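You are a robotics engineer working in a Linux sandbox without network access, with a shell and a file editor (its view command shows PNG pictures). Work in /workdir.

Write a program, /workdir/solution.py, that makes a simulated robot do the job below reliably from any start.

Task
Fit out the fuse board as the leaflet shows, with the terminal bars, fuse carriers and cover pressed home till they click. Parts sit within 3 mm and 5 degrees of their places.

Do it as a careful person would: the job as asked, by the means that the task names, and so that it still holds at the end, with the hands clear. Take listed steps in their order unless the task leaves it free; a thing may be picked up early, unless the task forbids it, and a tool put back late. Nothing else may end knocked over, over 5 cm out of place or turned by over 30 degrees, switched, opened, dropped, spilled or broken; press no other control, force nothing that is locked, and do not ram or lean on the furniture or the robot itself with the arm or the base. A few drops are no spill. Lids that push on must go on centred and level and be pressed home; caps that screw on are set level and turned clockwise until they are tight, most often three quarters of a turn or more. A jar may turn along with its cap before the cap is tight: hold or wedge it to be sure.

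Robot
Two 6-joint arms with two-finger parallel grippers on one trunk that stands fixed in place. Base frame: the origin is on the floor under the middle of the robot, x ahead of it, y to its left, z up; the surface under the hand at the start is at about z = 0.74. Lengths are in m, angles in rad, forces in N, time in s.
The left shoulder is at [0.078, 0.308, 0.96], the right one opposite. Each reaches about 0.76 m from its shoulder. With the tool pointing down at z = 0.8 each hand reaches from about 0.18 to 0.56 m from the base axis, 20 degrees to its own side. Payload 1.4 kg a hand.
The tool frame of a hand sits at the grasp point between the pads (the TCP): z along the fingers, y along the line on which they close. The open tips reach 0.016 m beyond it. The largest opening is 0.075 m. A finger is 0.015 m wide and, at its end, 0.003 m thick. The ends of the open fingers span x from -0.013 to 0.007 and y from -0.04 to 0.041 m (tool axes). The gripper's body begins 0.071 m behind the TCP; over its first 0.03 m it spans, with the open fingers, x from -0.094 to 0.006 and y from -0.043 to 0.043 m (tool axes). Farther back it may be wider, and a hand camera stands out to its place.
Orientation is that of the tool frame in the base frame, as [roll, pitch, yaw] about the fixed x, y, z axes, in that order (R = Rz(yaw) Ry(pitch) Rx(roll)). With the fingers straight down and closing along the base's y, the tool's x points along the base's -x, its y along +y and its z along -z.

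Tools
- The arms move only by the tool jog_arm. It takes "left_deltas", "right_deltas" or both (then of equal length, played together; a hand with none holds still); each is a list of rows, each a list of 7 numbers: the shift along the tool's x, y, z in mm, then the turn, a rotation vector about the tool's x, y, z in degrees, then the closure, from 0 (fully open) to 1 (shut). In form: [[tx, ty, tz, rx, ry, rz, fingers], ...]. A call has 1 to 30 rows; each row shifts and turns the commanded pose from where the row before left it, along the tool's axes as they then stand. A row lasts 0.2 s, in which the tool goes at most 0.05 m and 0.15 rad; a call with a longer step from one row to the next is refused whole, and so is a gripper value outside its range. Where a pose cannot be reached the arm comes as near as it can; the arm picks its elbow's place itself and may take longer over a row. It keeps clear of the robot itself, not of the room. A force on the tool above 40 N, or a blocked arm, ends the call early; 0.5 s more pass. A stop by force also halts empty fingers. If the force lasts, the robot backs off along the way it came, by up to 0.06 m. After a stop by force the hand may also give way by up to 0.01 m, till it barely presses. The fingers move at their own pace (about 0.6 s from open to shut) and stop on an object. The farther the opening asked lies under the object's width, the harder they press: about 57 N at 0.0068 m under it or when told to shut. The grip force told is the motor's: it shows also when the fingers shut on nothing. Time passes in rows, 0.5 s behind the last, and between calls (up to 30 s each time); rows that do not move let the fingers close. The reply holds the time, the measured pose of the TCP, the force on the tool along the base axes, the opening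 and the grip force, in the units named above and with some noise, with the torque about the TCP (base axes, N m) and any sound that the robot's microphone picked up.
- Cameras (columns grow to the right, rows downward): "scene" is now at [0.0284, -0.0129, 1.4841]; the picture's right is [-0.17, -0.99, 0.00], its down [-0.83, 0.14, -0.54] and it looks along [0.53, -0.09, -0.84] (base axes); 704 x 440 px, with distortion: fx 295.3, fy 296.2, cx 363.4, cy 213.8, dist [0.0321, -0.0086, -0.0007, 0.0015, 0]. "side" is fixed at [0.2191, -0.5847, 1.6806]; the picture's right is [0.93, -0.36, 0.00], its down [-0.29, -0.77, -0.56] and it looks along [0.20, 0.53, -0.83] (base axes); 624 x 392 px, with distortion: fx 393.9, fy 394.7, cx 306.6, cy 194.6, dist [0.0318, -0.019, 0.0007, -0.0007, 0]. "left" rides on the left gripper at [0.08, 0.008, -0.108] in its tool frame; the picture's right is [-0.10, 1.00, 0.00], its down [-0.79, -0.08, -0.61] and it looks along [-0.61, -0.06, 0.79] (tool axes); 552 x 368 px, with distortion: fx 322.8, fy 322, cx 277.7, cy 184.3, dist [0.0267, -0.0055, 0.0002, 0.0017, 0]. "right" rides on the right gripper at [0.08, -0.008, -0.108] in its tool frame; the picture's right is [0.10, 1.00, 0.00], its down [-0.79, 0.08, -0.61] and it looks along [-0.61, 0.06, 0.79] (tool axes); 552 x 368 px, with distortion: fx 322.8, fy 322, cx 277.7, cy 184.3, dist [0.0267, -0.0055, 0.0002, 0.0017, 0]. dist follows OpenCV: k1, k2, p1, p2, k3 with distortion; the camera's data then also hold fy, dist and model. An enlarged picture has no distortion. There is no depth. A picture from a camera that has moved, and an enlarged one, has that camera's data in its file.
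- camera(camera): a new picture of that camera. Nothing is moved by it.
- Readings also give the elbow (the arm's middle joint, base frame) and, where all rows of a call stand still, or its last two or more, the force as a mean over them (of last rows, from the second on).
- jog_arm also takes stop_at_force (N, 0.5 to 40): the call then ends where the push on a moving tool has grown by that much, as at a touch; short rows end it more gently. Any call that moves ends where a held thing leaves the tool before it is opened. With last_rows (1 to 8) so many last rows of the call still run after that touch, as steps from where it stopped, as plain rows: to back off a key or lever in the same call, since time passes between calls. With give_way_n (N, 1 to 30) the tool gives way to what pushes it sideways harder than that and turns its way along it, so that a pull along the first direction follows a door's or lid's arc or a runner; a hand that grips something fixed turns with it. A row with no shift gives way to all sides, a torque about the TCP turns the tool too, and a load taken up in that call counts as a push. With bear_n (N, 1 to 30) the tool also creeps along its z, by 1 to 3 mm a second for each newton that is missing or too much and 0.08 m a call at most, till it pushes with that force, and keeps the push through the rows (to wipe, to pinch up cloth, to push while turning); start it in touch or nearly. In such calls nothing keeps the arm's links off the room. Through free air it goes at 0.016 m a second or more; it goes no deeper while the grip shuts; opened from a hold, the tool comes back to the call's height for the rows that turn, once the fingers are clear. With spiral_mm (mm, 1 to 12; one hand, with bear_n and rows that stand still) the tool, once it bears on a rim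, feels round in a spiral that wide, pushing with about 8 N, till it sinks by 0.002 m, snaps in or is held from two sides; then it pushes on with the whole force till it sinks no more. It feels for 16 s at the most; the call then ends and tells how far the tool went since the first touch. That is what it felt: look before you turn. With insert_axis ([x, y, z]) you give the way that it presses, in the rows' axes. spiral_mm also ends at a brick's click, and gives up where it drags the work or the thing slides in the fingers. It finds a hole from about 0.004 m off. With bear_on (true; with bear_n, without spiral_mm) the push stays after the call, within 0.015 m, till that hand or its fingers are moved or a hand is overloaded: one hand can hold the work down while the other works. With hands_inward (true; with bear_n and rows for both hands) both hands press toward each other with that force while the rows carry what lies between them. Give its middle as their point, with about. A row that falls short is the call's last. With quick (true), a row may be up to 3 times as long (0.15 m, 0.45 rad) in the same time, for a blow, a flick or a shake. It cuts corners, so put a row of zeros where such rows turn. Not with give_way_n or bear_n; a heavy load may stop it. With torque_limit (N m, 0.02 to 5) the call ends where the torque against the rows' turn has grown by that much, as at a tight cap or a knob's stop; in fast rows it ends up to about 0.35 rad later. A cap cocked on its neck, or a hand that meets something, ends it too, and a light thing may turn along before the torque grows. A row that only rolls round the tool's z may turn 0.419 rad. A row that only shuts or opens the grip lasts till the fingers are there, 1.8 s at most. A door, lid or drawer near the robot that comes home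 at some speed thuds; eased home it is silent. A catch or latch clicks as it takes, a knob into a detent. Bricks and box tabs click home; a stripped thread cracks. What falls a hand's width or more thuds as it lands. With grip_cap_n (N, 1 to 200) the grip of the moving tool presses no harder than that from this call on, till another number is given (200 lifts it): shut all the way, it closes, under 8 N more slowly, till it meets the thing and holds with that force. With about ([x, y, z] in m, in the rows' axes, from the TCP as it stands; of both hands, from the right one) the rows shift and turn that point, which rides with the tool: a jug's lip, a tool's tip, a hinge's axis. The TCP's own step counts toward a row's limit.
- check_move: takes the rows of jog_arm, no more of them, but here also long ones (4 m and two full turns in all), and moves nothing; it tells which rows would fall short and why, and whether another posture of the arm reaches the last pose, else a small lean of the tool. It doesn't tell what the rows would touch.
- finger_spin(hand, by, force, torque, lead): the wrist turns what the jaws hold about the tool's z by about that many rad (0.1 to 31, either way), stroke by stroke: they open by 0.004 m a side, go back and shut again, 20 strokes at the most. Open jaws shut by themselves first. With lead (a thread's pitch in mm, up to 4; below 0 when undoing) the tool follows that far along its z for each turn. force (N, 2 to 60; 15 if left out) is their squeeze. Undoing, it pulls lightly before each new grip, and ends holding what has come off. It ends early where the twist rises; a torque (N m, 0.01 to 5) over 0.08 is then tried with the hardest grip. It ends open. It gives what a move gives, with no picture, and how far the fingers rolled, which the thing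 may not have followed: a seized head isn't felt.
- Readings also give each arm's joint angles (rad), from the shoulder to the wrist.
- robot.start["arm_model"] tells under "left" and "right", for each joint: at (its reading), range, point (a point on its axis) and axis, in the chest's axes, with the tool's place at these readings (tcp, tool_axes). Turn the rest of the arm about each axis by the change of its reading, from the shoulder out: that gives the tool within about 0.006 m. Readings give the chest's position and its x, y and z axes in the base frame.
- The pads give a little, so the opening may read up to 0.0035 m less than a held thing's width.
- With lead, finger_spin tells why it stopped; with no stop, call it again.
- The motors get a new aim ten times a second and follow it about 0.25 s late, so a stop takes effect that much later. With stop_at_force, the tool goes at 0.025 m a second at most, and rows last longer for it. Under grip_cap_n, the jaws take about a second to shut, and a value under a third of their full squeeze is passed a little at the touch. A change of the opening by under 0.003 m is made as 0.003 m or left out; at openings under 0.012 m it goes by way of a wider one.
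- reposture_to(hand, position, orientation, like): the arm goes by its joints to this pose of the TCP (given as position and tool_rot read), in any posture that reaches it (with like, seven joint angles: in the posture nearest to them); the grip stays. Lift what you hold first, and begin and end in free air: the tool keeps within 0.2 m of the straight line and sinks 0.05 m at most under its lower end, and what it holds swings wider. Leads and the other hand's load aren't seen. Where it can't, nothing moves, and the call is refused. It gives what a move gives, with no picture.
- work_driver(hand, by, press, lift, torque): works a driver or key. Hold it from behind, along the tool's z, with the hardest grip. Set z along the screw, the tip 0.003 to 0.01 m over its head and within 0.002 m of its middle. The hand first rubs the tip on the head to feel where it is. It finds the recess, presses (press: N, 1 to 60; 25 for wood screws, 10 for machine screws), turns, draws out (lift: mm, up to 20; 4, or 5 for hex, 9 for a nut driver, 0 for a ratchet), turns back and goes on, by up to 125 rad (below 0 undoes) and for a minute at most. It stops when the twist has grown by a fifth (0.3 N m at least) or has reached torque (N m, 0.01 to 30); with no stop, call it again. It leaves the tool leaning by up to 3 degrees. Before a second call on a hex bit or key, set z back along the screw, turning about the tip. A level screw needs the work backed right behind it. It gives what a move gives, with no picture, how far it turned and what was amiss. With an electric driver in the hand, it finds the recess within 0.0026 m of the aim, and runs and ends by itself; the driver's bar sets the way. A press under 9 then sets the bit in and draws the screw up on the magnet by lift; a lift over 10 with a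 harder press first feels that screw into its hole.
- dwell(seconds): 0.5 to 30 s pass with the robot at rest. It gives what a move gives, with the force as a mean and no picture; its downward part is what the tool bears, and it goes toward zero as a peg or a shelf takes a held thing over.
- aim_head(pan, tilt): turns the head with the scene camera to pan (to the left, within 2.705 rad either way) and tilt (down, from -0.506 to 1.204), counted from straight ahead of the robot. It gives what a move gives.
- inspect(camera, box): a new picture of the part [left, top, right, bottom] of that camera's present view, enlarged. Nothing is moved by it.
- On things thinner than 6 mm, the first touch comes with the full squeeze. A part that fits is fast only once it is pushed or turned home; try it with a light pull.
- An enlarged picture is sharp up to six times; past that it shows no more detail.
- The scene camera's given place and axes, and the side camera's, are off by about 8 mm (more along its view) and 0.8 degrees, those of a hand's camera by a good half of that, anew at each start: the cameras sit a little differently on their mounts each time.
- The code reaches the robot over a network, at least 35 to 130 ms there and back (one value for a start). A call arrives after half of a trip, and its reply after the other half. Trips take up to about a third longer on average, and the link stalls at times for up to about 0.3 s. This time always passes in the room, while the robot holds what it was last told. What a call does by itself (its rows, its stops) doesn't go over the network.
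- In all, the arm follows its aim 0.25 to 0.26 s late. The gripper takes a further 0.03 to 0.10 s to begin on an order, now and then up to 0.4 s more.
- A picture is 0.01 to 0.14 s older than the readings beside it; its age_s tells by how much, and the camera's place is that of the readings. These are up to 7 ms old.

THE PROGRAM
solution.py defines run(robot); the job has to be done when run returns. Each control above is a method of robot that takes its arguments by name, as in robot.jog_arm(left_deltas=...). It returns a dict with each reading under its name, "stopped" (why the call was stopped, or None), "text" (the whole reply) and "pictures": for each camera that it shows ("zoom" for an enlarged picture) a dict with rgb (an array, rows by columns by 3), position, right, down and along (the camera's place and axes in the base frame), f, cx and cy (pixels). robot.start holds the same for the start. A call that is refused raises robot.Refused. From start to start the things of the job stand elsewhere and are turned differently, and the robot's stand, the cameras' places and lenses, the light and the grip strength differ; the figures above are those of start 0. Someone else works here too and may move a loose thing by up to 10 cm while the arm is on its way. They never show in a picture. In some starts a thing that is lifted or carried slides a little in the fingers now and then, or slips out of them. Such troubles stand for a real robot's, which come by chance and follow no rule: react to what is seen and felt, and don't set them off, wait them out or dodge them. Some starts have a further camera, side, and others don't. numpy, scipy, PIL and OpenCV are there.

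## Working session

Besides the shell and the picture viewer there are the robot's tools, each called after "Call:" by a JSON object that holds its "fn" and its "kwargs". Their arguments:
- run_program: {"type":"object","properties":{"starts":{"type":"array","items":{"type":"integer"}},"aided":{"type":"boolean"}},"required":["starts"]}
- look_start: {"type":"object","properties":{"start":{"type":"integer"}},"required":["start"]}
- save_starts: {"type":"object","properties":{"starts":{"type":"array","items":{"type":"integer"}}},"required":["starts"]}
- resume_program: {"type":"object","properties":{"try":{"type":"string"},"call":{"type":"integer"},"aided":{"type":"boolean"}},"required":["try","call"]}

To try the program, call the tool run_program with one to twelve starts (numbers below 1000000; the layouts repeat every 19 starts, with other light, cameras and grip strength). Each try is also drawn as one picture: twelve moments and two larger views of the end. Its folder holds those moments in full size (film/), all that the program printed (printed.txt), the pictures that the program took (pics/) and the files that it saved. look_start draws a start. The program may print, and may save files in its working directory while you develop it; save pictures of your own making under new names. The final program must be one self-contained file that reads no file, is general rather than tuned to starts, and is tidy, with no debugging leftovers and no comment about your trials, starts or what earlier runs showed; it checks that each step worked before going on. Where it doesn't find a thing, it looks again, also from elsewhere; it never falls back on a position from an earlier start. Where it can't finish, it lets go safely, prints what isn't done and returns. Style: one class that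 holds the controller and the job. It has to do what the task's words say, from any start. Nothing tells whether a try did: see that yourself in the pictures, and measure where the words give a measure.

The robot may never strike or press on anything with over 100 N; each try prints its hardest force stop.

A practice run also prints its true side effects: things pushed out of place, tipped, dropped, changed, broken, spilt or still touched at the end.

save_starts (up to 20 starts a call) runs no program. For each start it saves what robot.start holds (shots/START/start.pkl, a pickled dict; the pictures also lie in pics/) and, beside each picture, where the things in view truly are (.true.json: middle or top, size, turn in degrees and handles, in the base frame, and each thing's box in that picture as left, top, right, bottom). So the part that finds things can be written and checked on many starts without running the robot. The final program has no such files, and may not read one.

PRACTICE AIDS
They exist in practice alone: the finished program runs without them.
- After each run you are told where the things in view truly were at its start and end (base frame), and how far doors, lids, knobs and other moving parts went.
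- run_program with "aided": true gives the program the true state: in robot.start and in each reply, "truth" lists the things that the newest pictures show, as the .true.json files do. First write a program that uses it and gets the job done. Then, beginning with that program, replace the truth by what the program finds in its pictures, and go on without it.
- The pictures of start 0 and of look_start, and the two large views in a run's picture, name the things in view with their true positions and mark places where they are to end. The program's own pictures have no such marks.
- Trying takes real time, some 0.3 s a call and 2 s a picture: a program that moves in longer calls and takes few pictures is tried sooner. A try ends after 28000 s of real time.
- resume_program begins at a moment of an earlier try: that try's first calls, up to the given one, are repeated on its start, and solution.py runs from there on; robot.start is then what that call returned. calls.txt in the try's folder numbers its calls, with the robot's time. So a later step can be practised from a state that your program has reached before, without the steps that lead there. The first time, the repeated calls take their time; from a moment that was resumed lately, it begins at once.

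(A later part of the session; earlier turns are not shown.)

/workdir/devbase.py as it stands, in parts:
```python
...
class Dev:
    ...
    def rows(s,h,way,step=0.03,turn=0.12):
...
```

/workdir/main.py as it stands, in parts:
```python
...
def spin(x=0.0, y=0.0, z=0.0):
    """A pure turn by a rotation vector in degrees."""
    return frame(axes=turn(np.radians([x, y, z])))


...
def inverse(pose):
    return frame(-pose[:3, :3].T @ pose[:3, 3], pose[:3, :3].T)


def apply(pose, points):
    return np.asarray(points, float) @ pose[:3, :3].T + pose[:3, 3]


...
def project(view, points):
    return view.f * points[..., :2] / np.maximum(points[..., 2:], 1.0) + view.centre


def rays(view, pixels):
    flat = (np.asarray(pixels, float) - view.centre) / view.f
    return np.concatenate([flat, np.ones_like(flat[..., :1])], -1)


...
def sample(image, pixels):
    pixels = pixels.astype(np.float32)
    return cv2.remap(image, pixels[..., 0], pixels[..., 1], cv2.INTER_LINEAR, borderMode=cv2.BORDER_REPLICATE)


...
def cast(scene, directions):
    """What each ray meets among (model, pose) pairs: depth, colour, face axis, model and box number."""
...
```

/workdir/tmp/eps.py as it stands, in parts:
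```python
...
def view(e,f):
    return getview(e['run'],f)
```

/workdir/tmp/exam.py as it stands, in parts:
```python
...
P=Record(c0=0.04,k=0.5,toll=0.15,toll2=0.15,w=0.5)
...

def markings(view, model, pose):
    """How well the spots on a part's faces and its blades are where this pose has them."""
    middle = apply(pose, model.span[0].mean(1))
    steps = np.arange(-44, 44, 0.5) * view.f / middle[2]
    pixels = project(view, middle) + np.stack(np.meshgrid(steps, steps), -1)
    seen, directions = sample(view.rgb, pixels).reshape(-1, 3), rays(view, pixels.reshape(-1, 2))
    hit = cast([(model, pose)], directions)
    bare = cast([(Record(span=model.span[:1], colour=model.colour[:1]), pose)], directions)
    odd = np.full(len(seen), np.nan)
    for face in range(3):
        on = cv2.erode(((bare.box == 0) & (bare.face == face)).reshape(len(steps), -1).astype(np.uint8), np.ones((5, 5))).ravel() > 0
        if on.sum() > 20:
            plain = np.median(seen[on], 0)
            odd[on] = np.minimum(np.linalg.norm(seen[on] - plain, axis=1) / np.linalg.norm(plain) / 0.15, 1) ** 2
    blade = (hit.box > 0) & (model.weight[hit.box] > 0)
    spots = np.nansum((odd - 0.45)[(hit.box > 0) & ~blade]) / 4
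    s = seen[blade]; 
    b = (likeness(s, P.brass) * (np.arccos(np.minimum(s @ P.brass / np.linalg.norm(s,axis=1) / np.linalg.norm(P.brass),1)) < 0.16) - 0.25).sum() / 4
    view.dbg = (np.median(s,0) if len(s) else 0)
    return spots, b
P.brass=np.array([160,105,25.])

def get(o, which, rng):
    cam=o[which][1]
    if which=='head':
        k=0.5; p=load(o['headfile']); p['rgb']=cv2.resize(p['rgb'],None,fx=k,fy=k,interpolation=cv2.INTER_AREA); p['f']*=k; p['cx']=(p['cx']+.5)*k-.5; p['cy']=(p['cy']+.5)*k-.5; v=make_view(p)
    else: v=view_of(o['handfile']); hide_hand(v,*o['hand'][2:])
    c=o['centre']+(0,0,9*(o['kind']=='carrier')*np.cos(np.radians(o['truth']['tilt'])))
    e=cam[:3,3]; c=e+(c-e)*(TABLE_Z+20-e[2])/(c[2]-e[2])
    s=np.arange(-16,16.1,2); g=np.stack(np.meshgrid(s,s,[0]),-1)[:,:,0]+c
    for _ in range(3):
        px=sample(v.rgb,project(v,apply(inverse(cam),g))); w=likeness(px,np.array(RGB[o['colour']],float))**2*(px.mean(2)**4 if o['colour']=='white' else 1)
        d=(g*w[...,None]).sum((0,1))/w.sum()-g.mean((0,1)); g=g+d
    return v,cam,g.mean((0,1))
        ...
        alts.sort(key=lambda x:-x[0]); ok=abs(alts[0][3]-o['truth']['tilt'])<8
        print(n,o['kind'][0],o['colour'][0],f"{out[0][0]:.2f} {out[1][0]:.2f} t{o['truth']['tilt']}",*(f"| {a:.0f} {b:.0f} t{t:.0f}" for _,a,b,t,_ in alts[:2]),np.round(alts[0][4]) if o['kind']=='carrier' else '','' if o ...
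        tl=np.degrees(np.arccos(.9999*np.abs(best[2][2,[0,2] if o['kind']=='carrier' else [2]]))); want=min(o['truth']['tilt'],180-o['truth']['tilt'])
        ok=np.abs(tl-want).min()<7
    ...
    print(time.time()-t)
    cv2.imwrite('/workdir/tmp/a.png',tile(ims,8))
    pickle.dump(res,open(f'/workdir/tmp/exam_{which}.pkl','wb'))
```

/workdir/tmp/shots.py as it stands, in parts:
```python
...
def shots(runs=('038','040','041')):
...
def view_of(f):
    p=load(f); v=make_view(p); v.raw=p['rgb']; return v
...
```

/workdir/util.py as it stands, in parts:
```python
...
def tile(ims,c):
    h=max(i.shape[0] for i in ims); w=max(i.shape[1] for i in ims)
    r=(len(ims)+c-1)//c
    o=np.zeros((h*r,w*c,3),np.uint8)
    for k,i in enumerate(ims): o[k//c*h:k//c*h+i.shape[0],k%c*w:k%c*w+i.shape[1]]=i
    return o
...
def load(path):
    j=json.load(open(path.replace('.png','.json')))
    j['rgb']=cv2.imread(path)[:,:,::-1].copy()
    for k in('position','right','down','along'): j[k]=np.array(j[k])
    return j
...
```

```bash
cd /workdir && python3 - <<'EOF'
s=open('tmp/exam.py').read()
i=s.index('def markings'); j=s.index('def get(')
s=s[:i]+'''def markings(view, model, pose):
    """How well the spots on a part's faces and its blades are where this pose has them."""
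    middle = apply(pose, model.span[0].mean(1))
    steps = np.arange(-44, 44, 0.5) * view.f / middle[2]
    pixels = project(view, middle) + np.stack(np.meshgrid(steps, steps), -1)
    seen, directions = sample(view.rgb, pixels) + 1, rays(view, pixels.reshape(-1, 2))
    plain = cv2.medianBlur(seen.clip(1, 255).astype(np.uint8), 29).astype(np.float32)
    box = cast([(model, pose)], directions).box.reshape(seen.shape[:2])
    bare = cast([(Record(span=model.span[:1], colour=model.colour[:1]), pose)], directions)
    inside = np.zeros(box.shape, bool)
    for face in range(3):
        on = cv2.erode(((bare.box == 0) & (bare.face == face)).reshape(box.shape).astype(np.uint8), np.ones((5, 5))) > 0
        if on.any():
            plain[on], inside[on] = np.median(seen[on], 0), True
    odd = np.minimum(np.linalg.norm(seen - plain, axis=2) / np.linalg.norm(plain, axis=2) / P.odd, 1) ** 2
    def hue(colours): return colours / np.sum(colours, -1, keepdims=True)
    way = hue(P.brass) - hue(plain)
    brassy = np.clip(((hue(seen) - hue(plain)) * way).sum(2) / ((way ** 2).sum(2) + 0.001) / 0.35, 0, 1)
    blade = (box > 0) & (model.weight[box] > 0)
    view.dbg = 0; view.maps=(seen,plain,odd,brassy,box)
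    return (odd * (1 - brassy * (model.weight.sum() > 1)) - 0.4)[inside & (box > 0) & ~blade].sum() / 4, (brassy - 0.3)[blade].sum() / 4
P.brass=np.array([160,105,30.]); P.odd=.1

'''+s[j:]
s=s.replace(",np.round(alts[0][4]) if o['kind']=='carrier' else ''","").replace("'' if ok else 'XXX')\n        tl","'' if ok else 'XXX',end=' ;; ' if n%2==0 else '\\n')\n        tl")
open('tmp/exam.py','w').write(s)
EOF
python3 tmp/exam.py head
```

```text
0 s g 0.66 0.66 t180 | 23 0 t0 | 22 0 t180 XXX ;; 1 s r 0.60 0.60 t0 | 44 0 t0 | 21 0 t180 
2 s w 0.26 0.28 t0 | 53 0 t0 | 23 0 t180  ;; 3 s b 0.56 0.56 t0 | 67 0 t0 | 24 0 t180 
4 s r 0.63 0.64 t0 | 60 0 t0 | 22 0 t180  ;; 5 s y 0.56 0.56 t0 | 44 0 t0 | 22 0 t180 
6 s w 0.31 0.32 t90 | 34 0 t90 | 14 0 t90  ;; 7 s b 0.54 0.54 t0 | 49 0 t0 | 21 0 t180 
8 c g 0.31 0.58 t47 | 0 17 t136 | -26 35 t44 XXX ;; 9 c r 0.21 0.48 t41 | 6 42 t40 | 0 -3 t91 
10 c w 0.34 0.35 t90 | 22 95 t90 | 0 -33 t90  ;; 11 c b 0.70 0.71 t0 | 0 24 t180 | 0 17 t90 XXX
12 c r 0.23 0.46 t47 | 0 22 t108 | 15 -4 t72 XXX ;; 13 c y 0.61 0.62 t90 | 33 44 t90 | 0 -28 t180 
14 c w 0.27 0.37 t41 | 29 29 t41 | 44 -11 t92  ;; 15 c b 0.65 0.66 t90 | 0 53 t90 | 1 -10 t90 
16 s g 0.61 0.61 t0 | 68 0 t0 | 23 0 t180  ;; 17 s r 0.66 0.66 t0 | 38 0 t0 | 21 0 t180 
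18 s w 0.29 0.29 t0 | 48 0 t0 | 24 0 t180  ;; 19 s b 0.66 0.67 t0 | 67 0 t0 | 24 0 t180 
20 s r 0.65 0.65 t0 | 40 0 t0 | 20 0 t180  ;; 21 s y 0.54 0.55 t0 | 43 0 t0 | 21 0 t180 
22 s w 0.32 0.32 t0 | 27 0 t0 | 16 0 t180  ;; 23 s b 0.58 0.58 t90 | 12 0 t90 | 6 0 t90 
24 c g 0.60 0.65 t7 | 20 27 t90 | 0 2 t180 XXX ;; 25 c r 0.62 0.62 t180 | 36 0 t0 | 0 6 t180 XXX
26 c w 0.29 0.38 t41 | 49 6 t43 | 36 -19 t92  ;; 27 c b 0.61 0.62 t180 | 0 77 t180 | 1 -7 t0 
28 c r 0.64 0.66 t0 | 0 28 t180 | 0 -9 t90 XXX ;; 29 c y 0.50 0.50 t90 | 22 -11 t90 | 0 -20 t180 
30 c w 0.42 0.43 t0 | 46 1 t0 | 0 -2 t90  ;; 31 c b 0.69 0.69 t0 | 0 8 t180 | 5 -1 t90 XXX
32 s g 0.57 0.57 t0 | 63 0 t0 | 23 0 t180  ;; 33 s r 0.48 0.48 t0 | 42 0 t0 | 21 0 t180 
34 s w 0.33 0.34 t0 | 46 0 t0 | 22 0 t180  ;; 35 s b 0.51 0.52 t90 | 0 0 t90 | 0 0 t90 
36 s r 0.56 0.56 t0 | 45 0 t0 | 21 0 t180  ;; 37 s y 0.68 0.68 t0 | 62 0 t0 | 23 0 t180 
38 s w 0.32 0.32 t0 | 30 0 t0 | 18 0 t180  ;; 39 s b 0.56 0.55 t0 | 50 0 t0 | 21 0 t180 
40 c g 0.19 0.50 t41 | 8 36 t41 | 26 -27 t88  ;; 41 c r 0.63 0.63 t180 | 41 0 t0 | 0 8 t180 XXX
42 c w 0.42 0.47 t95 | 30 -10 t90 | 0 -20 t90  ;; 43 c b 0.13 0.45 t41 | -4 51 t40 | 0 38 t140 
44 c r 0.65 0.65 t0 | 0 20 t180 | 0 4 t90 XXX ;; 45 c y 0.38 0.42 t0 | 33 4 t0 | 0 -35 t180 
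46 c w 0.23 0.23 t90 | 0 118 t90 | 11 -17 t90  ;; 47 c b 0.50 0.51 t90 | 0 139 t90 | -4 -45 t90 
1.1764402389526367
```

```bash
cd /workdir && cat > tmp/v1.py <<'EOF'
from exam import *
S=shots(); R=pickle.load(open('/workdir/tmp/exam_head.pkl','rb')); rows=[]
for n in (0,16,1,17,22,38,5,7):
    o=S[n]; v=view_of(o['headfile']); best=R[n][0][2]
    if best[2,2]<0: best=best@spin(y=180)
    x,y=np.meshgrid(np.arange(-26,26,.2),np.arange(-11,11,.2)); pts=np.dstack([y,x,x*0+7])
    im=sample(v.raw,project(v,apply(inverse(o['head'][1])@best,pts)))[...,::-1].copy()
    for yy in (-14,14):
        for w,h in ((10,6.5),): cv2.rectangle(im,(int((26+yy-h/2)*5),int((11-w/2)*5)),(int((26+yy+h/2)*5),int((11+w/2)*5)),(255,0,255),1)
    cv2.putText(im,str(n),(2,12),0,.45,(0,0,0)); rows.append(cv2.resize(im,None,fx=1.2,fy=1.2))
cv2.imwrite('/workdir/tmp/a.png',tile(rows,4))
EOF
cd tmp && python3 v1.py
```

```text
(no output)
```

View /workdir/tmp/a.png

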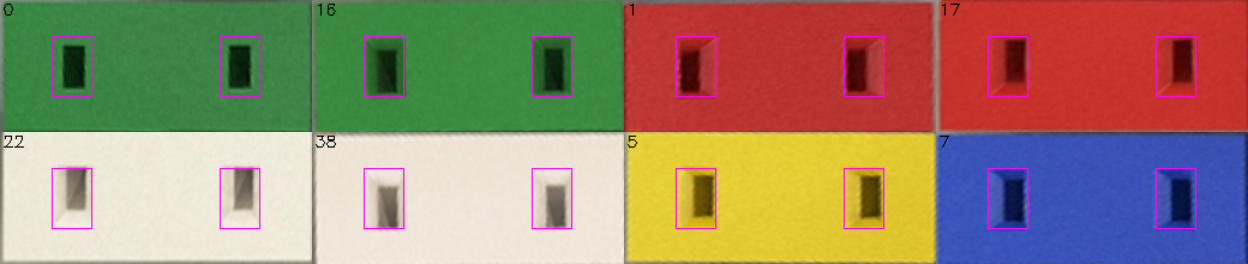

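```bash
cd /workdir; ls; wc -l src/*; cat src/a_head.py src/b_models.py
```

```text
build.py
devbase.py
exp.py
kin.py
main.py
n.sh
pics
resume.py
runs
shots
show.py
solution.py
src
start0
tmp
util.py
vis.py
visdev.py
   91 src/a_head.py
  129 src/b_models.py
  259 src/c_vision.py
  115 src/d_find.py
   57 src/dev.py
  186 src/e_arm.py
  705 src/f_job.py
 1542 total
"""Fits out the fuse board: terminal bars, shields, fuse carriers and cover, in the leaflet's order.

The head camera finds the board and the loose parts. The hand cameras then fit box models of
the board and the parts to their pictures, which guides each grip and each insertion and
teaches the program how far the soft arms are from their readings.
Lengths are in mm and poses are 4x4 matrices, in the base frame unless said otherwise.
"""
from collections import Counter
from contextlib import suppress
from functools import cache
from itertools import product
from types import SimpleNamespace as Record

import cv2
import numpy as np
from scipy.optimize import least_squares
from scipy.spatial.transform import Rotation

TABLE_Z = 740.0


# ---------------------------------------------------------------- poses

def turn(vector):
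    return cv2.Rodrigues(np.array(vector, float))[0]


def frame(position=(0, 0, 0), axes=None):
    pose = np.eye(4)
    pose[:3, 3] = position
    if axes is not None:
        pose[:3, :3] = axes
    return pose


def spin(x=0.0, y=0.0, z=0.0):
    """A pure turn by a rotation vector in degrees."""
    return frame(axes=turn(np.radians([x, y, z])))


def raised(pose, height):
    return frame((0, 0, height)) @ pose


def inverse(pose):
    return frame(-pose[:3, :3].T @ pose[:3, 3], pose[:3, :3].T)


def apply(pose, points):
    return np.asarray(points, float) @ pose[:3, :3].T + pose[:3, 3]


def step(twist):
    return frame(twist[:3], turn(twist[3:]))


def between(a, b):
    """The shift and the rotation vector that lead from pose a to pose b, in a's axes."""
    axes = a[:3, :3].T
    return np.r_[axes @ (b[:3, 3] - a[:3, 3]), Rotation.from_matrix(axes @ b[:3, :3]).as_rotvec()]


def spread(shift, degrees):
    """Covariance of a pose from its standard deviations."""
    return np.diag(np.r_[np.broadcast_to(shift, 3), np.radians(np.broadcast_to(degrees, 3))] ** 2)


def carried(cov, pose):
    """The covariance of a frame with this pose, expressed in the frame that the pose is given in."""
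    adjoint = np.kron(np.eye(2), pose[:3, :3])
    adjoint[:3, 3:] = np.cross(pose[:3, 3], pose[:3, :3].T).T
    return adjoint @ cov @ adjoint.T


def heading(pose):
    return np.degrees(np.arctan2(pose[1, 0], pose[0, 0]))


def levelled(pose, height=None):
    """A pose with the same heading but no tilt, at the same or a given height."""
    return frame((*pose[:2, 3], pose[2, 3] if height is None else height)) @ spin(z=heading(pose))


def both_ways(angles):
    return (0, *(sign * angle for angle in angles for sign in (-1, 1)))


def cheapest(plans):
    return min(filter(None, plans), key=lambda plan: plan.cost, default=None)


# ---------------------------------------------------------------- what the things look like

RGB = dict(table=(155, 160, 152), wood=(185, 145, 85), housing=(75, 58, 52), frame=(45, 30, 25),
           cream=(225, 220, 185), paper=(240, 238, 215), brass=(205, 160, 55), brown=(75, 45, 35),
           green=(40, 130, 50), red=(190, 35, 30), white=(235, 235, 225), blue=(40, 60, 170),
           yellow=(225, 190, 30), clear=(125, 138, 132), steel=(170, 165, 160))
WAY_COLOURS = ("green", "red", "white", "blue", "red", "yellow", "white", "blue")

# The board's frame: x to the right, y away from the robot, z up from the table.
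WAYS_X, WAYS_Y, WAY_PITCH, WAYS_TOP = -30.0, -12.6, 28.0, 45.9
CLIPS_X, CLIPS_Y, CLIPS_TOP = (-90.0, 30.0), 52.3, 45.5
HOUSING_TOP, POCKET_FLOOR = 35.5, 41.0

# A part's frame stands under the middle of its body, and the fingers close along its x.
# size: the body (the cover's handle), which begins at the height `base`; below: how far it
# reaches under its frame; weight: in N; tip: the fingertips' height in a grip; slants: by how
# much the closing fingers may have to tip and turn it; leans, tilts: how the hand may lean and
# the part be tilted while it is fitted; entry: the height over its seat at which it clears all
# rims; caught: the height under which it has surely entered; firm: that under which it may be
# let go; pushes: in N, while it is held; release: how far the fingers open beside it in its
# seat; press: the height and the opening at which the fingertips press it home.
KINDS = dict(
    bar=Record(size=(10.0, 80.0, 14.0), base=0.0, below=0.0, radius=0.3, weight=0.8, tip=5.0,
               slants=((8, 0), (14, 0), (20, 0), (0, 20), (8, 20), (14, 20), (0, 35), (0, 50)),
               leans=(-35, -10), tilts=(2, 4, 6, 8, 10, 12),
               entry=7.0, caught=5.3, firm=5.3, pushes=(), release=10, press=(14.5, 0)),
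    shield=Record(size=(22.0, 52.0, 14.0), base=0.0, below=0.0, radius=0.0, weight=0.1, tip=6.5,
                  slants=((0, 15), (0, 30)), leans=(-35, 40), tilts=(),
                  entry=7.0, caught=5.3, firm=5.3, pushes=(), release=3, press=(14, 0)),
    carrier=Record(size=(20.0, 46.0, 20.0), base=0.0, below=18.0, radius=1.5, weight=0.2, tip=6.0,
                   slants=(), leans=(-35, 52), tilts=(),
                   entry=18.0, caught=14.0, firm=10.0, pushes=(11, 15, 19, 23), release=6, press=(20, 9)),
    cover=Record(size=(60.5, 9.5, 16.5), base=45.0, below=0.0, radius=1.0, weight=0.6, tip=48.0,
                 slants=(), leans=(-30, 30), tilts=(),
                 entry=41.5, caught=8.0, firm=7.0, pushes=(9, 14, 19), release=6, press=(45, 75)))
COVER_SIZE = (237.0, 68.0, 45.0)
SCREWS_Y, BLADES_Y = range(-33, 34, 11), (-14, 14)
RACK_TOP = 26.0
LEAFLET_SLOPE = 58.3


def block(x, y, z, size, colour, radius=0.0, weight=1.0):
    """A box that stands on the point x, y, z; its weight tells how much its edges count in a fit."""
    span = [(x - size[0] / 2, x + size[0] / 2), (y - size[1] / 2, y + size[1] / 2), (z, z + size[2])]
    return span, RGB[colour], radius, weight


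def solid(blocks, grooves=()):
    """A model made of boxes; grooves are points on dark lines that run along its x."""
    span, colour, radius, weight = (np.array(column, float) for column in zip(*blocks))
    return Record(span=span, colour=colour, radius=radius, weight=weight, grooves=np.reshape(grooves, (-1, 3)))


def corners(model):
    return np.concatenate([model.span[:, (0, 1, 2), sides] for sides in product((0, 1), repeat=3)])


def part_model(kind, colour, racked=False):
    """A part's model, with the stretch of rack that it stands in if it is racked."""
    shape, grooves = KINDS[kind], []
    blocks = [block(0, 0, shape.base, shape.size, colour, shape.radius)]
    if kind == "bar":
        blocks += [block(0, y, shape.size[2], (5.3, 5.3, 1), "steel", weight=0) for y in SCREWS_Y]
        grooves = list(product((-1.5, 0, 1.5), SCREWS_Y, [shape.size[2] + 1.1]))
    if kind == "carrier":
        blocks += [block(0, y, -shape.below, (6, 2, shape.below), "brass") for y in BLADES_Y]
    if kind == "cover":
        blocks.append(block(0, 0, 0, COVER_SIZE, "clear", weight=0))
    if racked:
        blocks += [block(0, 0, -RACK_TOP, (64, 53, RACK_TOP - 0.2), "wood", weight=0),
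                   block(0, 0, -RACK_TOP, (64, 66, 8), "wood", weight=0),
                   *(block(0, y, -0.2, (64, 4.5, 0.1), "housing", weight=0) for y in BLADES_Y)]
    return solid(blocks, grooves)


def board_blocks():
    top = HOUSING_TOP
    blocks = [block(0, 0, 0, (360.7, 170.1, 11.3), "wood"),
              block(0, 0, 8, (318.6, 142.7, top - 8), "housing", 2),
              block(WAYS_X, -57.7, top, (224, 18.2, 0.1), "paper"),
              block(128, -54.7, top, (42.3, 10.2, 0.1), "paper"),
              block(128, -9.8, top - 3, (39.9, 60.1, 15.2), "cream", 2),
              block(128, -16, top + 12, (18, 12, 10), "red", 1, 0),
              block(WAYS_X, WAYS_Y, top, (229.2, 59.4, WAYS_TOP - top), "frame", weight=0.3)]
    for x in CLIPS_X:
        blocks.append(block(x, CLIPS_Y, top, (83.4, 11, 2.9), "cream"))
        for end in (-1, 1):
            blocks.append(block(x + end * 43.1, CLIPS_Y, top, (2.8, 19, CLIPS_TOP - top), "cream"))
            blocks += [block(x + end * 34.8, CLIPS_Y + side * 8.1, top, (13.8, 2.8, CLIPS_TOP - top), "cream")
                       for side in (-1, 1)]
    return blocks


def leaflet_blocks():
    """The leaflet lying flat, from the middle of its lower edge, with its largest patches of print."""
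    patches = ((100, 44, 146, 68), (-103, 49, 125, 50), (-154, 227, 80, 32), (-60, 122, 300, 36), (115, 207, 170, 42))
    return [block(0, 150.5, -3, (423, 301, 3), "paper"),
            *(block(x, y, 0, (width, height, 0.1), "housing" if n < 3 else "table", weight=float(n == 0))
              for n, (x, y, width, height) in enumerate(patches))]


def seats():
    """The parts' places on the board, in the leaflet's order and with the numbers of its steps."""
    def seat(number, name, kind, colour, position, yaw=0):
        return Record(step=number, name=name, kind=kind, colour=colour, pose=frame(position) @ spin(z=yaw),
                      filled=False, done=False, pushed=0)
    ways = [(n, colour, WAYS_X + WAY_PITCH * (n - 3.5)) for n, colour in enumerate(WAY_COLOURS)]
    return ([seat(2, f"terminal bar {n + 1}", "bar", "brass", (x, CLIPS_Y, HOUSING_TOP + 2.9), 90)
             for n, x in enumerate(CLIPS_X)]
            + [seat(3 + n // 4, f"{colour} shield of way {n + 1}", "shield", colour, (x, WAYS_Y, POCKET_FLOOR))
               for n, colour, x in ways]
            + [seat(5 + n // 4, f"{colour} carrier of way {n + 1}", "carrier", colour, (x, WAYS_Y, POCKET_FLOOR + 14))
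               for n, colour, x in ways]
            + [seat(7, "cover", "cover", "brown", (WAYS_X, WAYS_Y, HOUSING_TOP))])


def top_of(kind):
    return KINDS[kind].base + KINDS[kind].size[2]


# The hand in its tool frame. A finger is two convex pieces, with y counted from its pad.
FINGER = (np.array([(6, 0, 15.5), (6, 3, 15.5), (-6, 0, 15.5), (-6, 3, 15.5),
                    (6, 0, -12), (6, 8, -12), (-33, 0, -12)]),
          np.array([(6, 0, -12), (6, 8, -12), (-33, 0, -12),
                    (9, 25, -58), (9, 25, -75), (-80, -1, -60), (6, 0, -75)]))
APEX = np.array([6, 1.67, 15.5])
FULL_OPENING = 75.0
```

```bash
cd /workdir; cat src/c_vision.py
```

```text
# ---------------------------------------------------------------- pictures and model fitting

EDGES = np.array([(a, b, c, i, j) for a, b, c in ((0, 1, 2), (1, 2, 0), (2, 0, 1))
                  for i in (0, 1) for j in (0, 1)])
GAMMA = 2.2    # edges are placed in linear light, where blur does not shift them


def make_view(picture):
    """An enlarged picture with its camera's told pose and a mask of the pixels that may be used."""
    rgb = picture["rgb"].astype(np.float32)
    axes = Rotation.from_matrix(np.stack([picture[key] for key in ("right", "down", "along")], 1))
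    return Record(rgb=cv2.GaussianBlur(rgb, (0, 0), 0.7), light=cv2.GaussianBlur((rgb / 255) ** GAMMA, (0, 0), 0.7),
                  size=np.array(rgb.shape[1::-1]),
                  f=picture["f"], centre=np.array([picture["cx"], picture["cy"]]),
                  told=frame(np.array(picture["position"]) * 1000, axes.as_matrix()),
                  free=np.ones(rgb.shape[:2], np.uint8))


def project(view, points):
    return view.f * points[..., :2] / np.maximum(points[..., 2:], 1.0) + view.centre


def rays(view, pixels):
    flat = (np.asarray(pixels, float) - view.centre) / view.f
    return np.concatenate([flat, np.ones_like(flat[..., :1])], -1)


def on_plane(view, camera, pixels, height):
    """Where the pixels' rays meet the level plane at this height."""
    along = rays(view, pixels) @ camera[:3, :3].T
    return camera[:3, 3] + along * (height - camera[2, 3]) / np.minimum(along[..., 2:], -1e-3)


def sample(image, pixels):
    pixels = pixels.astype(np.float32)
    return cv2.remap(image, pixels[..., 0], pixels[..., 1], cv2.INTER_LINEAR, borderMode=cv2.BORDER_REPLICATE)


def tinted(colours):
    """Colours with their brightness played down, since shade changes it more than the hue."""
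    colours = np.asarray(colours, np.float32)
    return colours - 0.6 * colours.mean(-1, keepdims=True)


def usable(view, pixels):
    whole = np.round(pixels).astype(np.int32)
    inside = np.clip(whole, 2, np.int32(view.size - 3))
    return (whole == inside).all(-1) & (view.free[inside[..., 1], inside[..., 0]] > 0)


def hide(view, points, margin):
    """Bars the outline of these points (camera frame), grown by some pixels, from use."""
    hull = cv2.convexHull(np.round(project(view, points)).astype(np.int32))
    cv2.fillConvexPoly(view.free, hull, 0)
    cv2.polylines(view.free, [hull], True, 0, 2 * int(margin) + 1)


def hide_hand(view, tool, opening):
    margin = 1.5 + view.f / 110
    for piece, side in product(FINGER, (-1, 1)):
        hide(view, apply(tool, (piece + (0, opening / 2, 0)) * (1, side, 1)), margin)
    hide(view, apply(tool, list(product([9], (-90, 90), (-63, -120)))), margin)


def cast(scene, directions):
    """What each ray meets among (model, pose) pairs: depth, colour, face axis, model and box number."""
    count = len(directions)
    hit = Record(depth=np.full(count, np.inf), colour=np.tile(np.array(RGB["table"], float), (count, 1)),
                 face=np.full(count, 2), model=np.full(count, -1), box=np.full(count, -1))
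    for number, (model, pose) in enumerate(scene):
        along = directions @ pose[:3, :3]
        along = np.where(np.abs(along) < 1e-9, 1e-9, along)[:, None]
        low, high = ((model.span[:, :, end] - inverse(pose)[:3, 3]) / along for end in (0, 1))
        near = np.minimum(low, high)
        depth = near.max(2)
        depth = np.where((depth <= np.maximum(low, high).min(2)) & (depth > 0), depth, np.inf)
        ray = np.flatnonzero(depth.min(1) < hit.depth)
        box = depth[ray].argmin(1)
        hit.depth[ray], hit.colour[ray] = depth[ray, box], model.colour[box]
        hit.face[ray], hit.model[ray], hit.box[ray] = near[ray, box].argmax(1), number, box
    hit.shaded = hit.colour * np.where(hit.face == 2, 1.0, 0.8)[:, None]
    return hit


def edge_axes(view, pose, points, directions):
    """The pixels of points on a model's edges, with the edges' tangents and normals there."""
    pixels = project(view, apply(pose, points))
    tangent = project(view, apply(pose, points + 0.1 * directions)) - pixels
    tangent /= np.linalg.norm(tangent, axis=1)[:, None] + 1e-12
    return pixels, tangent, tangent[:, ::-1] * (-1, 1)


def outline(view, model, pose, others, creases):
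    """Points on the model's edges that should show, with the change of colour expected across them."""
    eye = inverse(pose)[:3, 3]
    marks = [np.empty((0, 3))]
    for box, (edge, (a, b, c, i, j)) in product(np.flatnonzero(model.weight > 0), enumerate(EDGES)):
        span, radius = model.span[box], model.radius[box]
        facing = int((eye[b] - span[b, i]) * (2 * i - 1) > 0) + int((eye[c] - span[c, j]) * (2 * j - 1) > 0)
        if facing == 0 or (facing == 2 and (radius > 0.6 or not creases)):
            continue
        line = np.empty((40, 3))
        line[:, a], line[:, b], line[:, c] = np.linspace(*span[a] + (radius, -radius), 40), span[b, i], span[c, j]
        seen = apply(pose, line)
        pixels = project(view, seen)
        near = (seen[:, 2] > 10) & (np.abs(pixels - view.size / 2) < 0.6 * view.size).all(1)
        run = np.r_[0, np.cumsum(np.linalg.norm(np.diff(pixels, axis=0), axis=1) * (near[1:] & near[:-1]))]
        at = np.interp(np.arange(2.5, run[-1] - 2, 4.0), run, line[:, a])
        marks.append(np.c_[np.full(len(at), box), np.full(len(at), edge), at])
    box, edge, at = np.concatenate(marks).T
    box, n = box.astype(int), np.arange(len(at))
    a, b, c, i, j = EDGES[edge.astype(int)].T
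    points, along, inward = np.zeros((3, len(at), 3))
    points[n, a], points[n, b], points[n, c] = at, model.span[box, b, i], model.span[box, c, j]
    along[n, a], inward[n, b], inward[n, c] = 1, 1 - 2 * i, 1 - 2 * j
    pixels, _, normal = edge_axes(view, pose, points, along)
    far_left, left, right, far_right = (cast([(model, pose), *others], rays(view, pixels + side * normal))
                                        for side in (-2.0, -0.3, 0.3, 2.0))
    crease = (far_left.colour == far_right.colour).all(1)
    keep = (usable(view, pixels)
            & (((left.model == 0) & (left.box == box)) | ((right.model == 0) & (right.box == box)))
            & (np.minimum(left.depth, right.depth) > apply(pose, points)[:, 2] * (1 - 4 / view.f) - 0.3)
            & (left.colour == far_left.colour).all(1) & (right.colour == far_right.colour).all(1)
            & (~crease | ((far_left.face != far_right.face) & creases)))
    outward = np.cross(along, points - eye)
    outward *= (-np.sign((outward * inward).sum(1)) / np.linalg.norm(outward, axis=1))[:, None]
    points += model.radius[box][:, None] * (inward + outward)
    grooves = model.grooves[usable(view, project(view, apply(pose, model.grooves))) & (eye[2] > model.grooves[:, 2])]
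    ones = np.ones(len(grooves))
    return Record(points=np.r_[points[keep], grooves], along=np.r_[along[keep], np.outer(ones, (1, 0, 0))],
                  change=np.r_[(far_right.shaded - far_left.shaded)[keep], 0 * grooves],
                  crease=np.r_[crease[keep], ones == 0], weight=np.r_[model.weight[box][keep], ones],
                  groove=np.r_[np.zeros(keep.sum(), bool), ones == 1])


def find_edges(view, pose, marks, reach):
    """The picture's edge nearest to each mark, within some pixels: its place, normal and strength."""
    pixels, tangent, normal = edge_axes(view, pose, marks.points, marks.along)
    offsets = np.arange(-reach - 2, reach + 2.1, 0.5)
    across = pixels[:, None] + offsets[None, :, None] * normal[:, None]
    profile = sum(sample(view.light, across + k * tangent[:, None]) for k in (-1.2, 0, 1.2)) / 3
    profile *= 255 / GAMMA * (profile.mean(1, keepdims=True) + 0.003) ** (1 / GAMMA - 1)
    change, offsets = profile[:, 4:] - profile[:, :-4], offsets[2:-2]
    hollow = (profile[:, 4:] + profile[:, :-4] - 2 * profile[:, 2:-2]).sum(2)
    expected = marks.change / (np.linalg.norm(marks.change, axis=1)[:, None] + 1e-6)
    size = np.where(marks.groove[:, None], hollow, np.linalg.norm(change, axis=2))
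    response = np.where((marks.crease | marks.groove)[:, None], size, (change * expected[:, None]).sum(2))
    response *= usable(view, across[:, 2:-2])
    before, here, after = response[:, :-2], response[:, 1:-1], response[:, 2:]
    peak = (here >= before) & (here > after) & (before != 0) & (after != 0)
    score = (peak * np.maximum(here, 0) ** 1.5 / (np.abs(size[:, 1:-1]) + 1e-6)
             * np.exp(-0.5 * (offsets[1:-1] / (0.8 * reach + 1)) ** 2))
    best = np.arange(len(score)), score.argmax(1)
    bend = np.minimum(before[best] - 2 * here[best] + after[best], -1e-6)
    offset = offsets[1:-1][best[1]] + 0.5 * np.clip(0.5 * (before[best] - after[best]) / bend, -1, 1)
    return pixels + offset[:, None] * normal, normal, np.clip((here[best] - 5) / 25, 0, 1) * (score[best] > 0)


def fit_edges(view, model, pose, prior, cov, others=(), reaches=(6, 4, 3, 2)):
    """Refines a pose (camera frame); gives it with its covariance and the share of edges that agree."""
    information = np.linalg.inv(cov)
    for reach in reaches:
        marks = outline(view, model, pose, others, reach <= 3)
        if (~marks.crease).sum() < 8:
            return Record(pose=pose, cov=cov, quality=0.0)
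        found, normal, strength = find_edges(view, pose, marks, reach)
        for round_ in range(5):
            seen = apply(pose, marks.points)
            miss = ((found - project(view, seen)) * normal).sum(1)
            slope = np.c_[normal, -(normal * seen[:, :2]).sum(1) / seen[:, 2]] * view.f / seen[:, 2:] @ pose[:3, :3]
            slope = np.c_[slope, np.cross(marks.points, slope)]
            scale = max(0.5, reach * (0.6 - 0.09 * round_))
            weight = strength * marks.weight / (2 * scale * (1 + (miss / scale) ** 2)) ** 2
            total = (slope.T * weight) @ slope + information
            pose = pose @ step(np.linalg.solve(total, slope.T @ (weight * miss) - information @ between(prior, pose)))
    agree = (np.abs(miss) < 1.2) & (strength > 0.1)
    return Record(pose=pose, cov=np.linalg.inv(total), quality=agree[~marks.crease].mean())


def colour_marks(view, model, pose, others, rng):
    """Points on and beside the model, most of them near its edges, with their expected colours."""
    ends = corners(model)[np.tile(model.weight > 0, 8)]
    seen = apply(pose, ends)
    pixels, pad = project(view, seen), 12 * view.f / max(np.median(seen[:, 2]), 60)
    low, high = np.maximum(pixels.min(0) - pad, -0.15 * view.size), np.minimum(pixels.max(0) + pad, 1.15 * view.size)
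    if (high - low < 8).any():
        return None
    cell = np.sqrt(np.prod(high - low) / 9000)
    grid = np.stack(np.meshgrid(*(np.arange(a, b, cell) for a, b in zip(low, high))), -1)
    directions = rays(view, grid.reshape(-1, 2))
    hit = cast([(model, pose), *others], directions)
    points = np.where((hit.model >= 0)[:, None], apply(inverse(pose), directions * np.minimum(hit.depth, 1e4)[:, None]),
                      on_plane(view, inverse(pose), grid.reshape(-1, 2), ends[:, 2].min()))
    beside = np.linalg.norm((points - np.clip(points, ends.min(0), ends.max(0)))[:, :2], axis=1) < 12
    image = hit.shaded.reshape(*grid.shape[:2], 3)
    contrast = np.linalg.norm(image - cv2.GaussianBlur(image, (0, 0), 3), axis=2).ravel()
    chance = (np.minimum(contrast, 30) + 4) * beside
    if np.count_nonzero(chance) < 30:
        return None
    chosen = rng.choice(len(points), min(500, np.count_nonzero(chance)), replace=False, p=chance / chance.sum())
    return points[chosen], hit.shaded[chosen]


def search_pose(view, model, prior, cov, others=(), tries=1200):
    """Cross-entropy search around a prior pose, scored by how expected and seen colours correlate."""
    rng = np.random.default_rng(0)
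    mean, scatter = np.zeros(6), cov
    for round_ in range(5):
        if round_ in (0, 2):
            marks = colour_marks(view, model, prior @ step(mean), others, rng)
            if marks is None:
                return prior, 0.0
        twists = rng.multivariate_normal(mean, scatter, tries * (1 if round_ else 2), method="eigh")
        twists[0] = mean
        axes = prior[:3, :3] @ Rotation.from_rotvec(twists[:, 3:]).as_matrix()
        points = np.float32(marks[0]) @ np.float32(axes.transpose(0, 2, 1))
        pixels = np.float32(project(view, points + np.float32(apply(prior, twists[:, :3]))[:, None]))
        blurred = cv2.GaussianBlur(tinted(view.rgb), (0, 0), np.clip(0.12 * np.median(pixels.std(0)), 1, 6))
        used = usable(view, pixels)[..., None].astype(np.float32)
        count = used.sum(1, keepdims=True) + 1e-3
        seen, wanted = sample(blurred, pixels), tinted(marks[1])[None]
        seen, wanted = (used * (colours - (used * colours).sum(1, keepdims=True) / count) for colours in (seen, wanted))
        match = (seen * wanted).sum((1, 2)) / np.sqrt((seen ** 2).sum((1, 2)) * (wanted ** 2).sum((1, 2)) + 1e-3)
        match *= np.minimum(1, count.ravel() / (0.7 * np.median(count) + 10))
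        score = match - 0.004 * ((twists @ np.linalg.inv(cov)) * twists).sum(1)
        best = np.argsort(-score)[:30]
        mean = np.average(twists[best], 0, np.exp((score[best] - score[best[0]]) / 0.03))
        scatter = 1.3 * np.cov(twists[best].T) + 0.002 * cov
    return prior @ step(mean), match[best[0]]


def locate(view, model, prior, cov, others=(), tries=1200):
    """A model's pose in the camera's frame: a coarse search by colour, then a fit to the edges."""
    pose, match = search_pose(view, model, prior, cov, others, tries)
    fit = fit_edges(view, model, pose, prior, 2 * cov, others)
    fit.match = match
    return fit


def find_apex(view, pixel):
    """The topmost point of the dark fingertip that is expected near this pixel, or None."""
    zoom = 4 * view.f / 323
    reach = int(9 * zoom)
    patch = cv2.getRectSubPix(view.rgb, (2 * reach + 1,) * 2, tuple(map(float, pixel)))
    grey = cv2.resize(patch, None, fx=4, fy=4, interpolation=cv2.INTER_CUBIC).max(2)
    dark, light = np.percentile(grey, 1.5), np.median(grey[:len(grey) // 2])
    _, labels, stats, _ = cv2.connectedComponentsWithStats((grey < (dark + light) / 2).astype(np.uint8))
    rising = [n for n, (_, top, _, height, _) in enumerate(stats)
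              if n and top > 0 and top + height == len(grey) and height > 4 * zoom]
    if light < dark + 45 or not rising:
        return None
    finger = max(rising, key=lambda n: stats[n, 4])
    top = stats[finger, 1]
    columns = np.nonzero(labels[top:top + int(3 * zoom)] == finger)[1]
    if np.ptp(columns) > 14 * zoom:
        return None
    return pixel - reach + np.array([columns.mean() + 0.5, top]) / 4 - 0.5
```

```bash
cd /workdir; cat src/d_find.py
```

```text
# ---------------------------------------------------------------- finding things on the table

MAP_X, MAP_Y, CELL = (240, 860), (-570, 570), 2.0


def table_map(views, camera):
    """The table as seen from straight above, pieced together from pictures of one camera."""
    x, y = np.meshgrid(np.arange(*MAP_X, CELL), np.arange(*MAP_Y, CELL))
    points = np.dstack([x, y, np.full(x.shape, TABLE_Z + 8)])
    pixels = [project(view, apply(inverse(camera), points)) for view in views]
    source = np.argmin([np.abs(p / view.size - 0.5).max(2) for p, view in zip(pixels, views)], 0)
    image = np.choose(source[..., None], [sample(view.rgb, p) for p, view in zip(pixels, views)])
    shown = np.choose(source, [usable(view, p) for p, view in zip(pixels, views)])
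    grey = shown & (np.ptp(image, axis=2) < 0.25 * image.max(2)) & (image.max(2) > 60)
    image *= (RGB["table"] / np.median(image[grey if grey.any() else shown], 0)).astype(np.float32)
    image[~shown] = RGB["table"]
    hue, saturation, value = cv2.split(cv2.cvtColor(image, cv2.COLOR_RGB2HSV))
    grounds = dict(table=(saturation < 0.17) & (value > 80) & (value < 215),
                   wood=(np.abs(hue - 35) < 10) & (saturation > 0.25) & (saturation < 0.75))
    return Record(image=tinted(image), grounds=grounds, points=points, source=source, views=views, camera=camera)


def contrasts(chart, size, ground):
    """For each heading of a rectangle: how its colour differs from this ground around it, all over the map."""
    reach = int((np.hypot(*size) / 2 + 20) / CELL)
    x, y = np.meshgrid(*[np.arange(-reach, reach + 1) * CELL] * 2)
    power = (chart.image ** 2).sum(2)
    result = {}
    for yaw in range(0, 180, 12):
        c, s = np.cos(np.radians(yaw)), np.sin(np.radians(yaw))
        outside = np.maximum(np.abs(c * x + s * y) - size[0] / 2, np.abs(c * y - s * x) - size[1] / 2)
        body, band = (mask.astype(np.float32) / mask.sum() for mask in (outside < 0, np.abs(outside - 10) < 3))
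        inner, outer = cv2.filter2D(chart.image, -1, body), cv2.filter2D(chart.image, -1, band)
        scatter = cv2.filter2D(power, -1, (body + band) / 2) - (((inner + outer) / 2) ** 2).sum(2)
        share = np.minimum(cv2.filter2D(chart.grounds[ground].astype(np.float32), -1, band) / 0.5, 1)
        result[yaw] = (inner - outer) * (share / (2 * np.sqrt(np.maximum(scatter, 0) + 9)))[..., None]
    return result


def spots(chart, contrast, colour, ground, count):
    """The places that look most like a rectangle of this colour on that ground: point, heading and view."""
    direction = tinted(RGB[colour]) - tinted(RGB[ground])
    scores = np.array([layer @ direction for layer in contrast.values()]) / np.linalg.norm(direction)
    best = scores.max(0)
    for _ in range(count):
        cell = np.unravel_index(best.argmax(), best.shape)
        if best[cell] < 0.3:
            return
        yield chart.points[cell], list(contrast)[scores[:, cell[0], cell[1]].argmax()], chart.views[chart.source[cell]]
        best[np.linalg.norm(chart.points - chart.points[cell], axis=2) < 28] = 0


def make_thing(kind, colour, pose, ground="table"):
    return Record(kind=kind, colour=colour, pose=pose, ground=ground, model=part_model(kind, colour, ground == "wood"))


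def find_parts(chart, wanted):
    """The upright parts on the map, as many of each (kind, colour) as the list names at most."""
    eye, found = chart.camera[:3, 3], []
    for kind, shape in KINDS.items():
        ground, height = ("wood", RACK_TOP) if kind == "carrier" else ("table", 0.0)
        colours = [colour for name, colour in wanted if name == kind]
        contrast = contrasts(chart, np.maximum(shape.size[:2], 14), ground) if colours else None
        for colour in sorted(set(colours)):
            for point, yaw, view in spots(chart, contrast, colour, ground, colours.count(colour) + 3):
                middle = TABLE_Z + height + shape.base + shape.size[2] / 2
                x, y, _ = eye + (point - eye) * (middle - eye[2]) / (point[2] - eye[2])
                thing, fits = make_thing(kind, colour, frame((x, y, TABLE_Z + height)), ground), []
                for other in (0, -20, 20):
                    fits.append(locate(view, thing.model, inverse(chart.camera) @ thing.pose @ spin(z=yaw + other),
                                       spread((4, 4, 0.3), (0.1, 0.1, 10)), tries=300))
                    if fits[-1].match < 0.55 or fits[-1].quality > 0.65:
                        break
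                fit = max(fits, key=lambda fit: fit.match + 0.5 * fit.quality)
                thing.pose = levelled(chart.camera @ fit.pose, TABLE_Z + height)
                thing.score = fit.match + 0.5 * fit.quality
                thing.info = (round(float(fit.match), 2), round(float(fit.quality), 2)) #DEV
                if fit.match > 0.45 and fit.quality > 0.3:
                    found.append(thing)
    things, missing, scene = [], list(wanted), []
    for thing in sorted(found, key=lambda thing: -thing.score):
        top = apply(thing.pose, [(0, 0, top_of(thing.kind) - 3)]) - eye
        if (thing.kind, thing.colour) in missing and cast(scene, top).depth[0] > 1.01:
            things.append(thing)
            missing.remove((thing.kind, thing.colour))
            scene.append((thing.model, frame(-eye) @ thing.pose))
    chart.found = found #DEV
    return things


def find_board(view):
    """The board's rough pose from a picture of the whole table: the dark patch of its size."""
    chart, model, fits = table_map([view], view.told), solid(board_blocks()), []
    dark = chart.image.mean(2) < 0.65 * tinted(RGB["table"]).mean()
    for patch in cv2.findContours(dark.astype(np.uint8), cv2.RETR_EXTERNAL, cv2.CHAIN_APPROX_SIMPLE)[0]:
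        (column, row), sides, angle = cv2.minAreaRect(patch)
        if np.abs(np.sort(sides) * CELL - (160, 330)).max() < 50:
            for yaw in angle + np.array([0, 180]) + 90 * (sides[0] < sides[1]):
                pose = frame((MAP_X[0] + column * CELL - 12, MAP_Y[0] + row * CELL, TABLE_Z)) @ spin(z=yaw)
                fits.append(search_pose(view, model, inverse(view.told) @ pose, spread((12, 12, 8), (1, 1, 3))))
    pose, match = max(fits, key=lambda fit: fit[1], default=(None, 0.0))
    return view.told @ pose if match > 0.5 else None


def find_leaflet(view, camera, board):
    """The leaflet that leans behind the board, as a model with its pose, or None."""
    model, slope = solid(leaflet_blocks()), spin(x=LEAFLET_SLOPE)
    doubt = carried(spread((45, 30, 1), (0.5, 0.2, 6)), inverse(slope))
    fits = [search_pose(view, model, inverse(camera) @ board @ frame((x, y, 0)) @ slope, doubt, tries=500)
            for x, y in product((-70, 0, 70), (180, 250))]
    pose, match = search_pose(view, model, max(fits, key=lambda fit: fit[1])[0], doubt / 16)
    note('leaflet', match, (camera @ pose)[:3, 3], heading(camera @ pose)) #DEV
    return (model, camera @ pose) if match > 0.45 else None
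```

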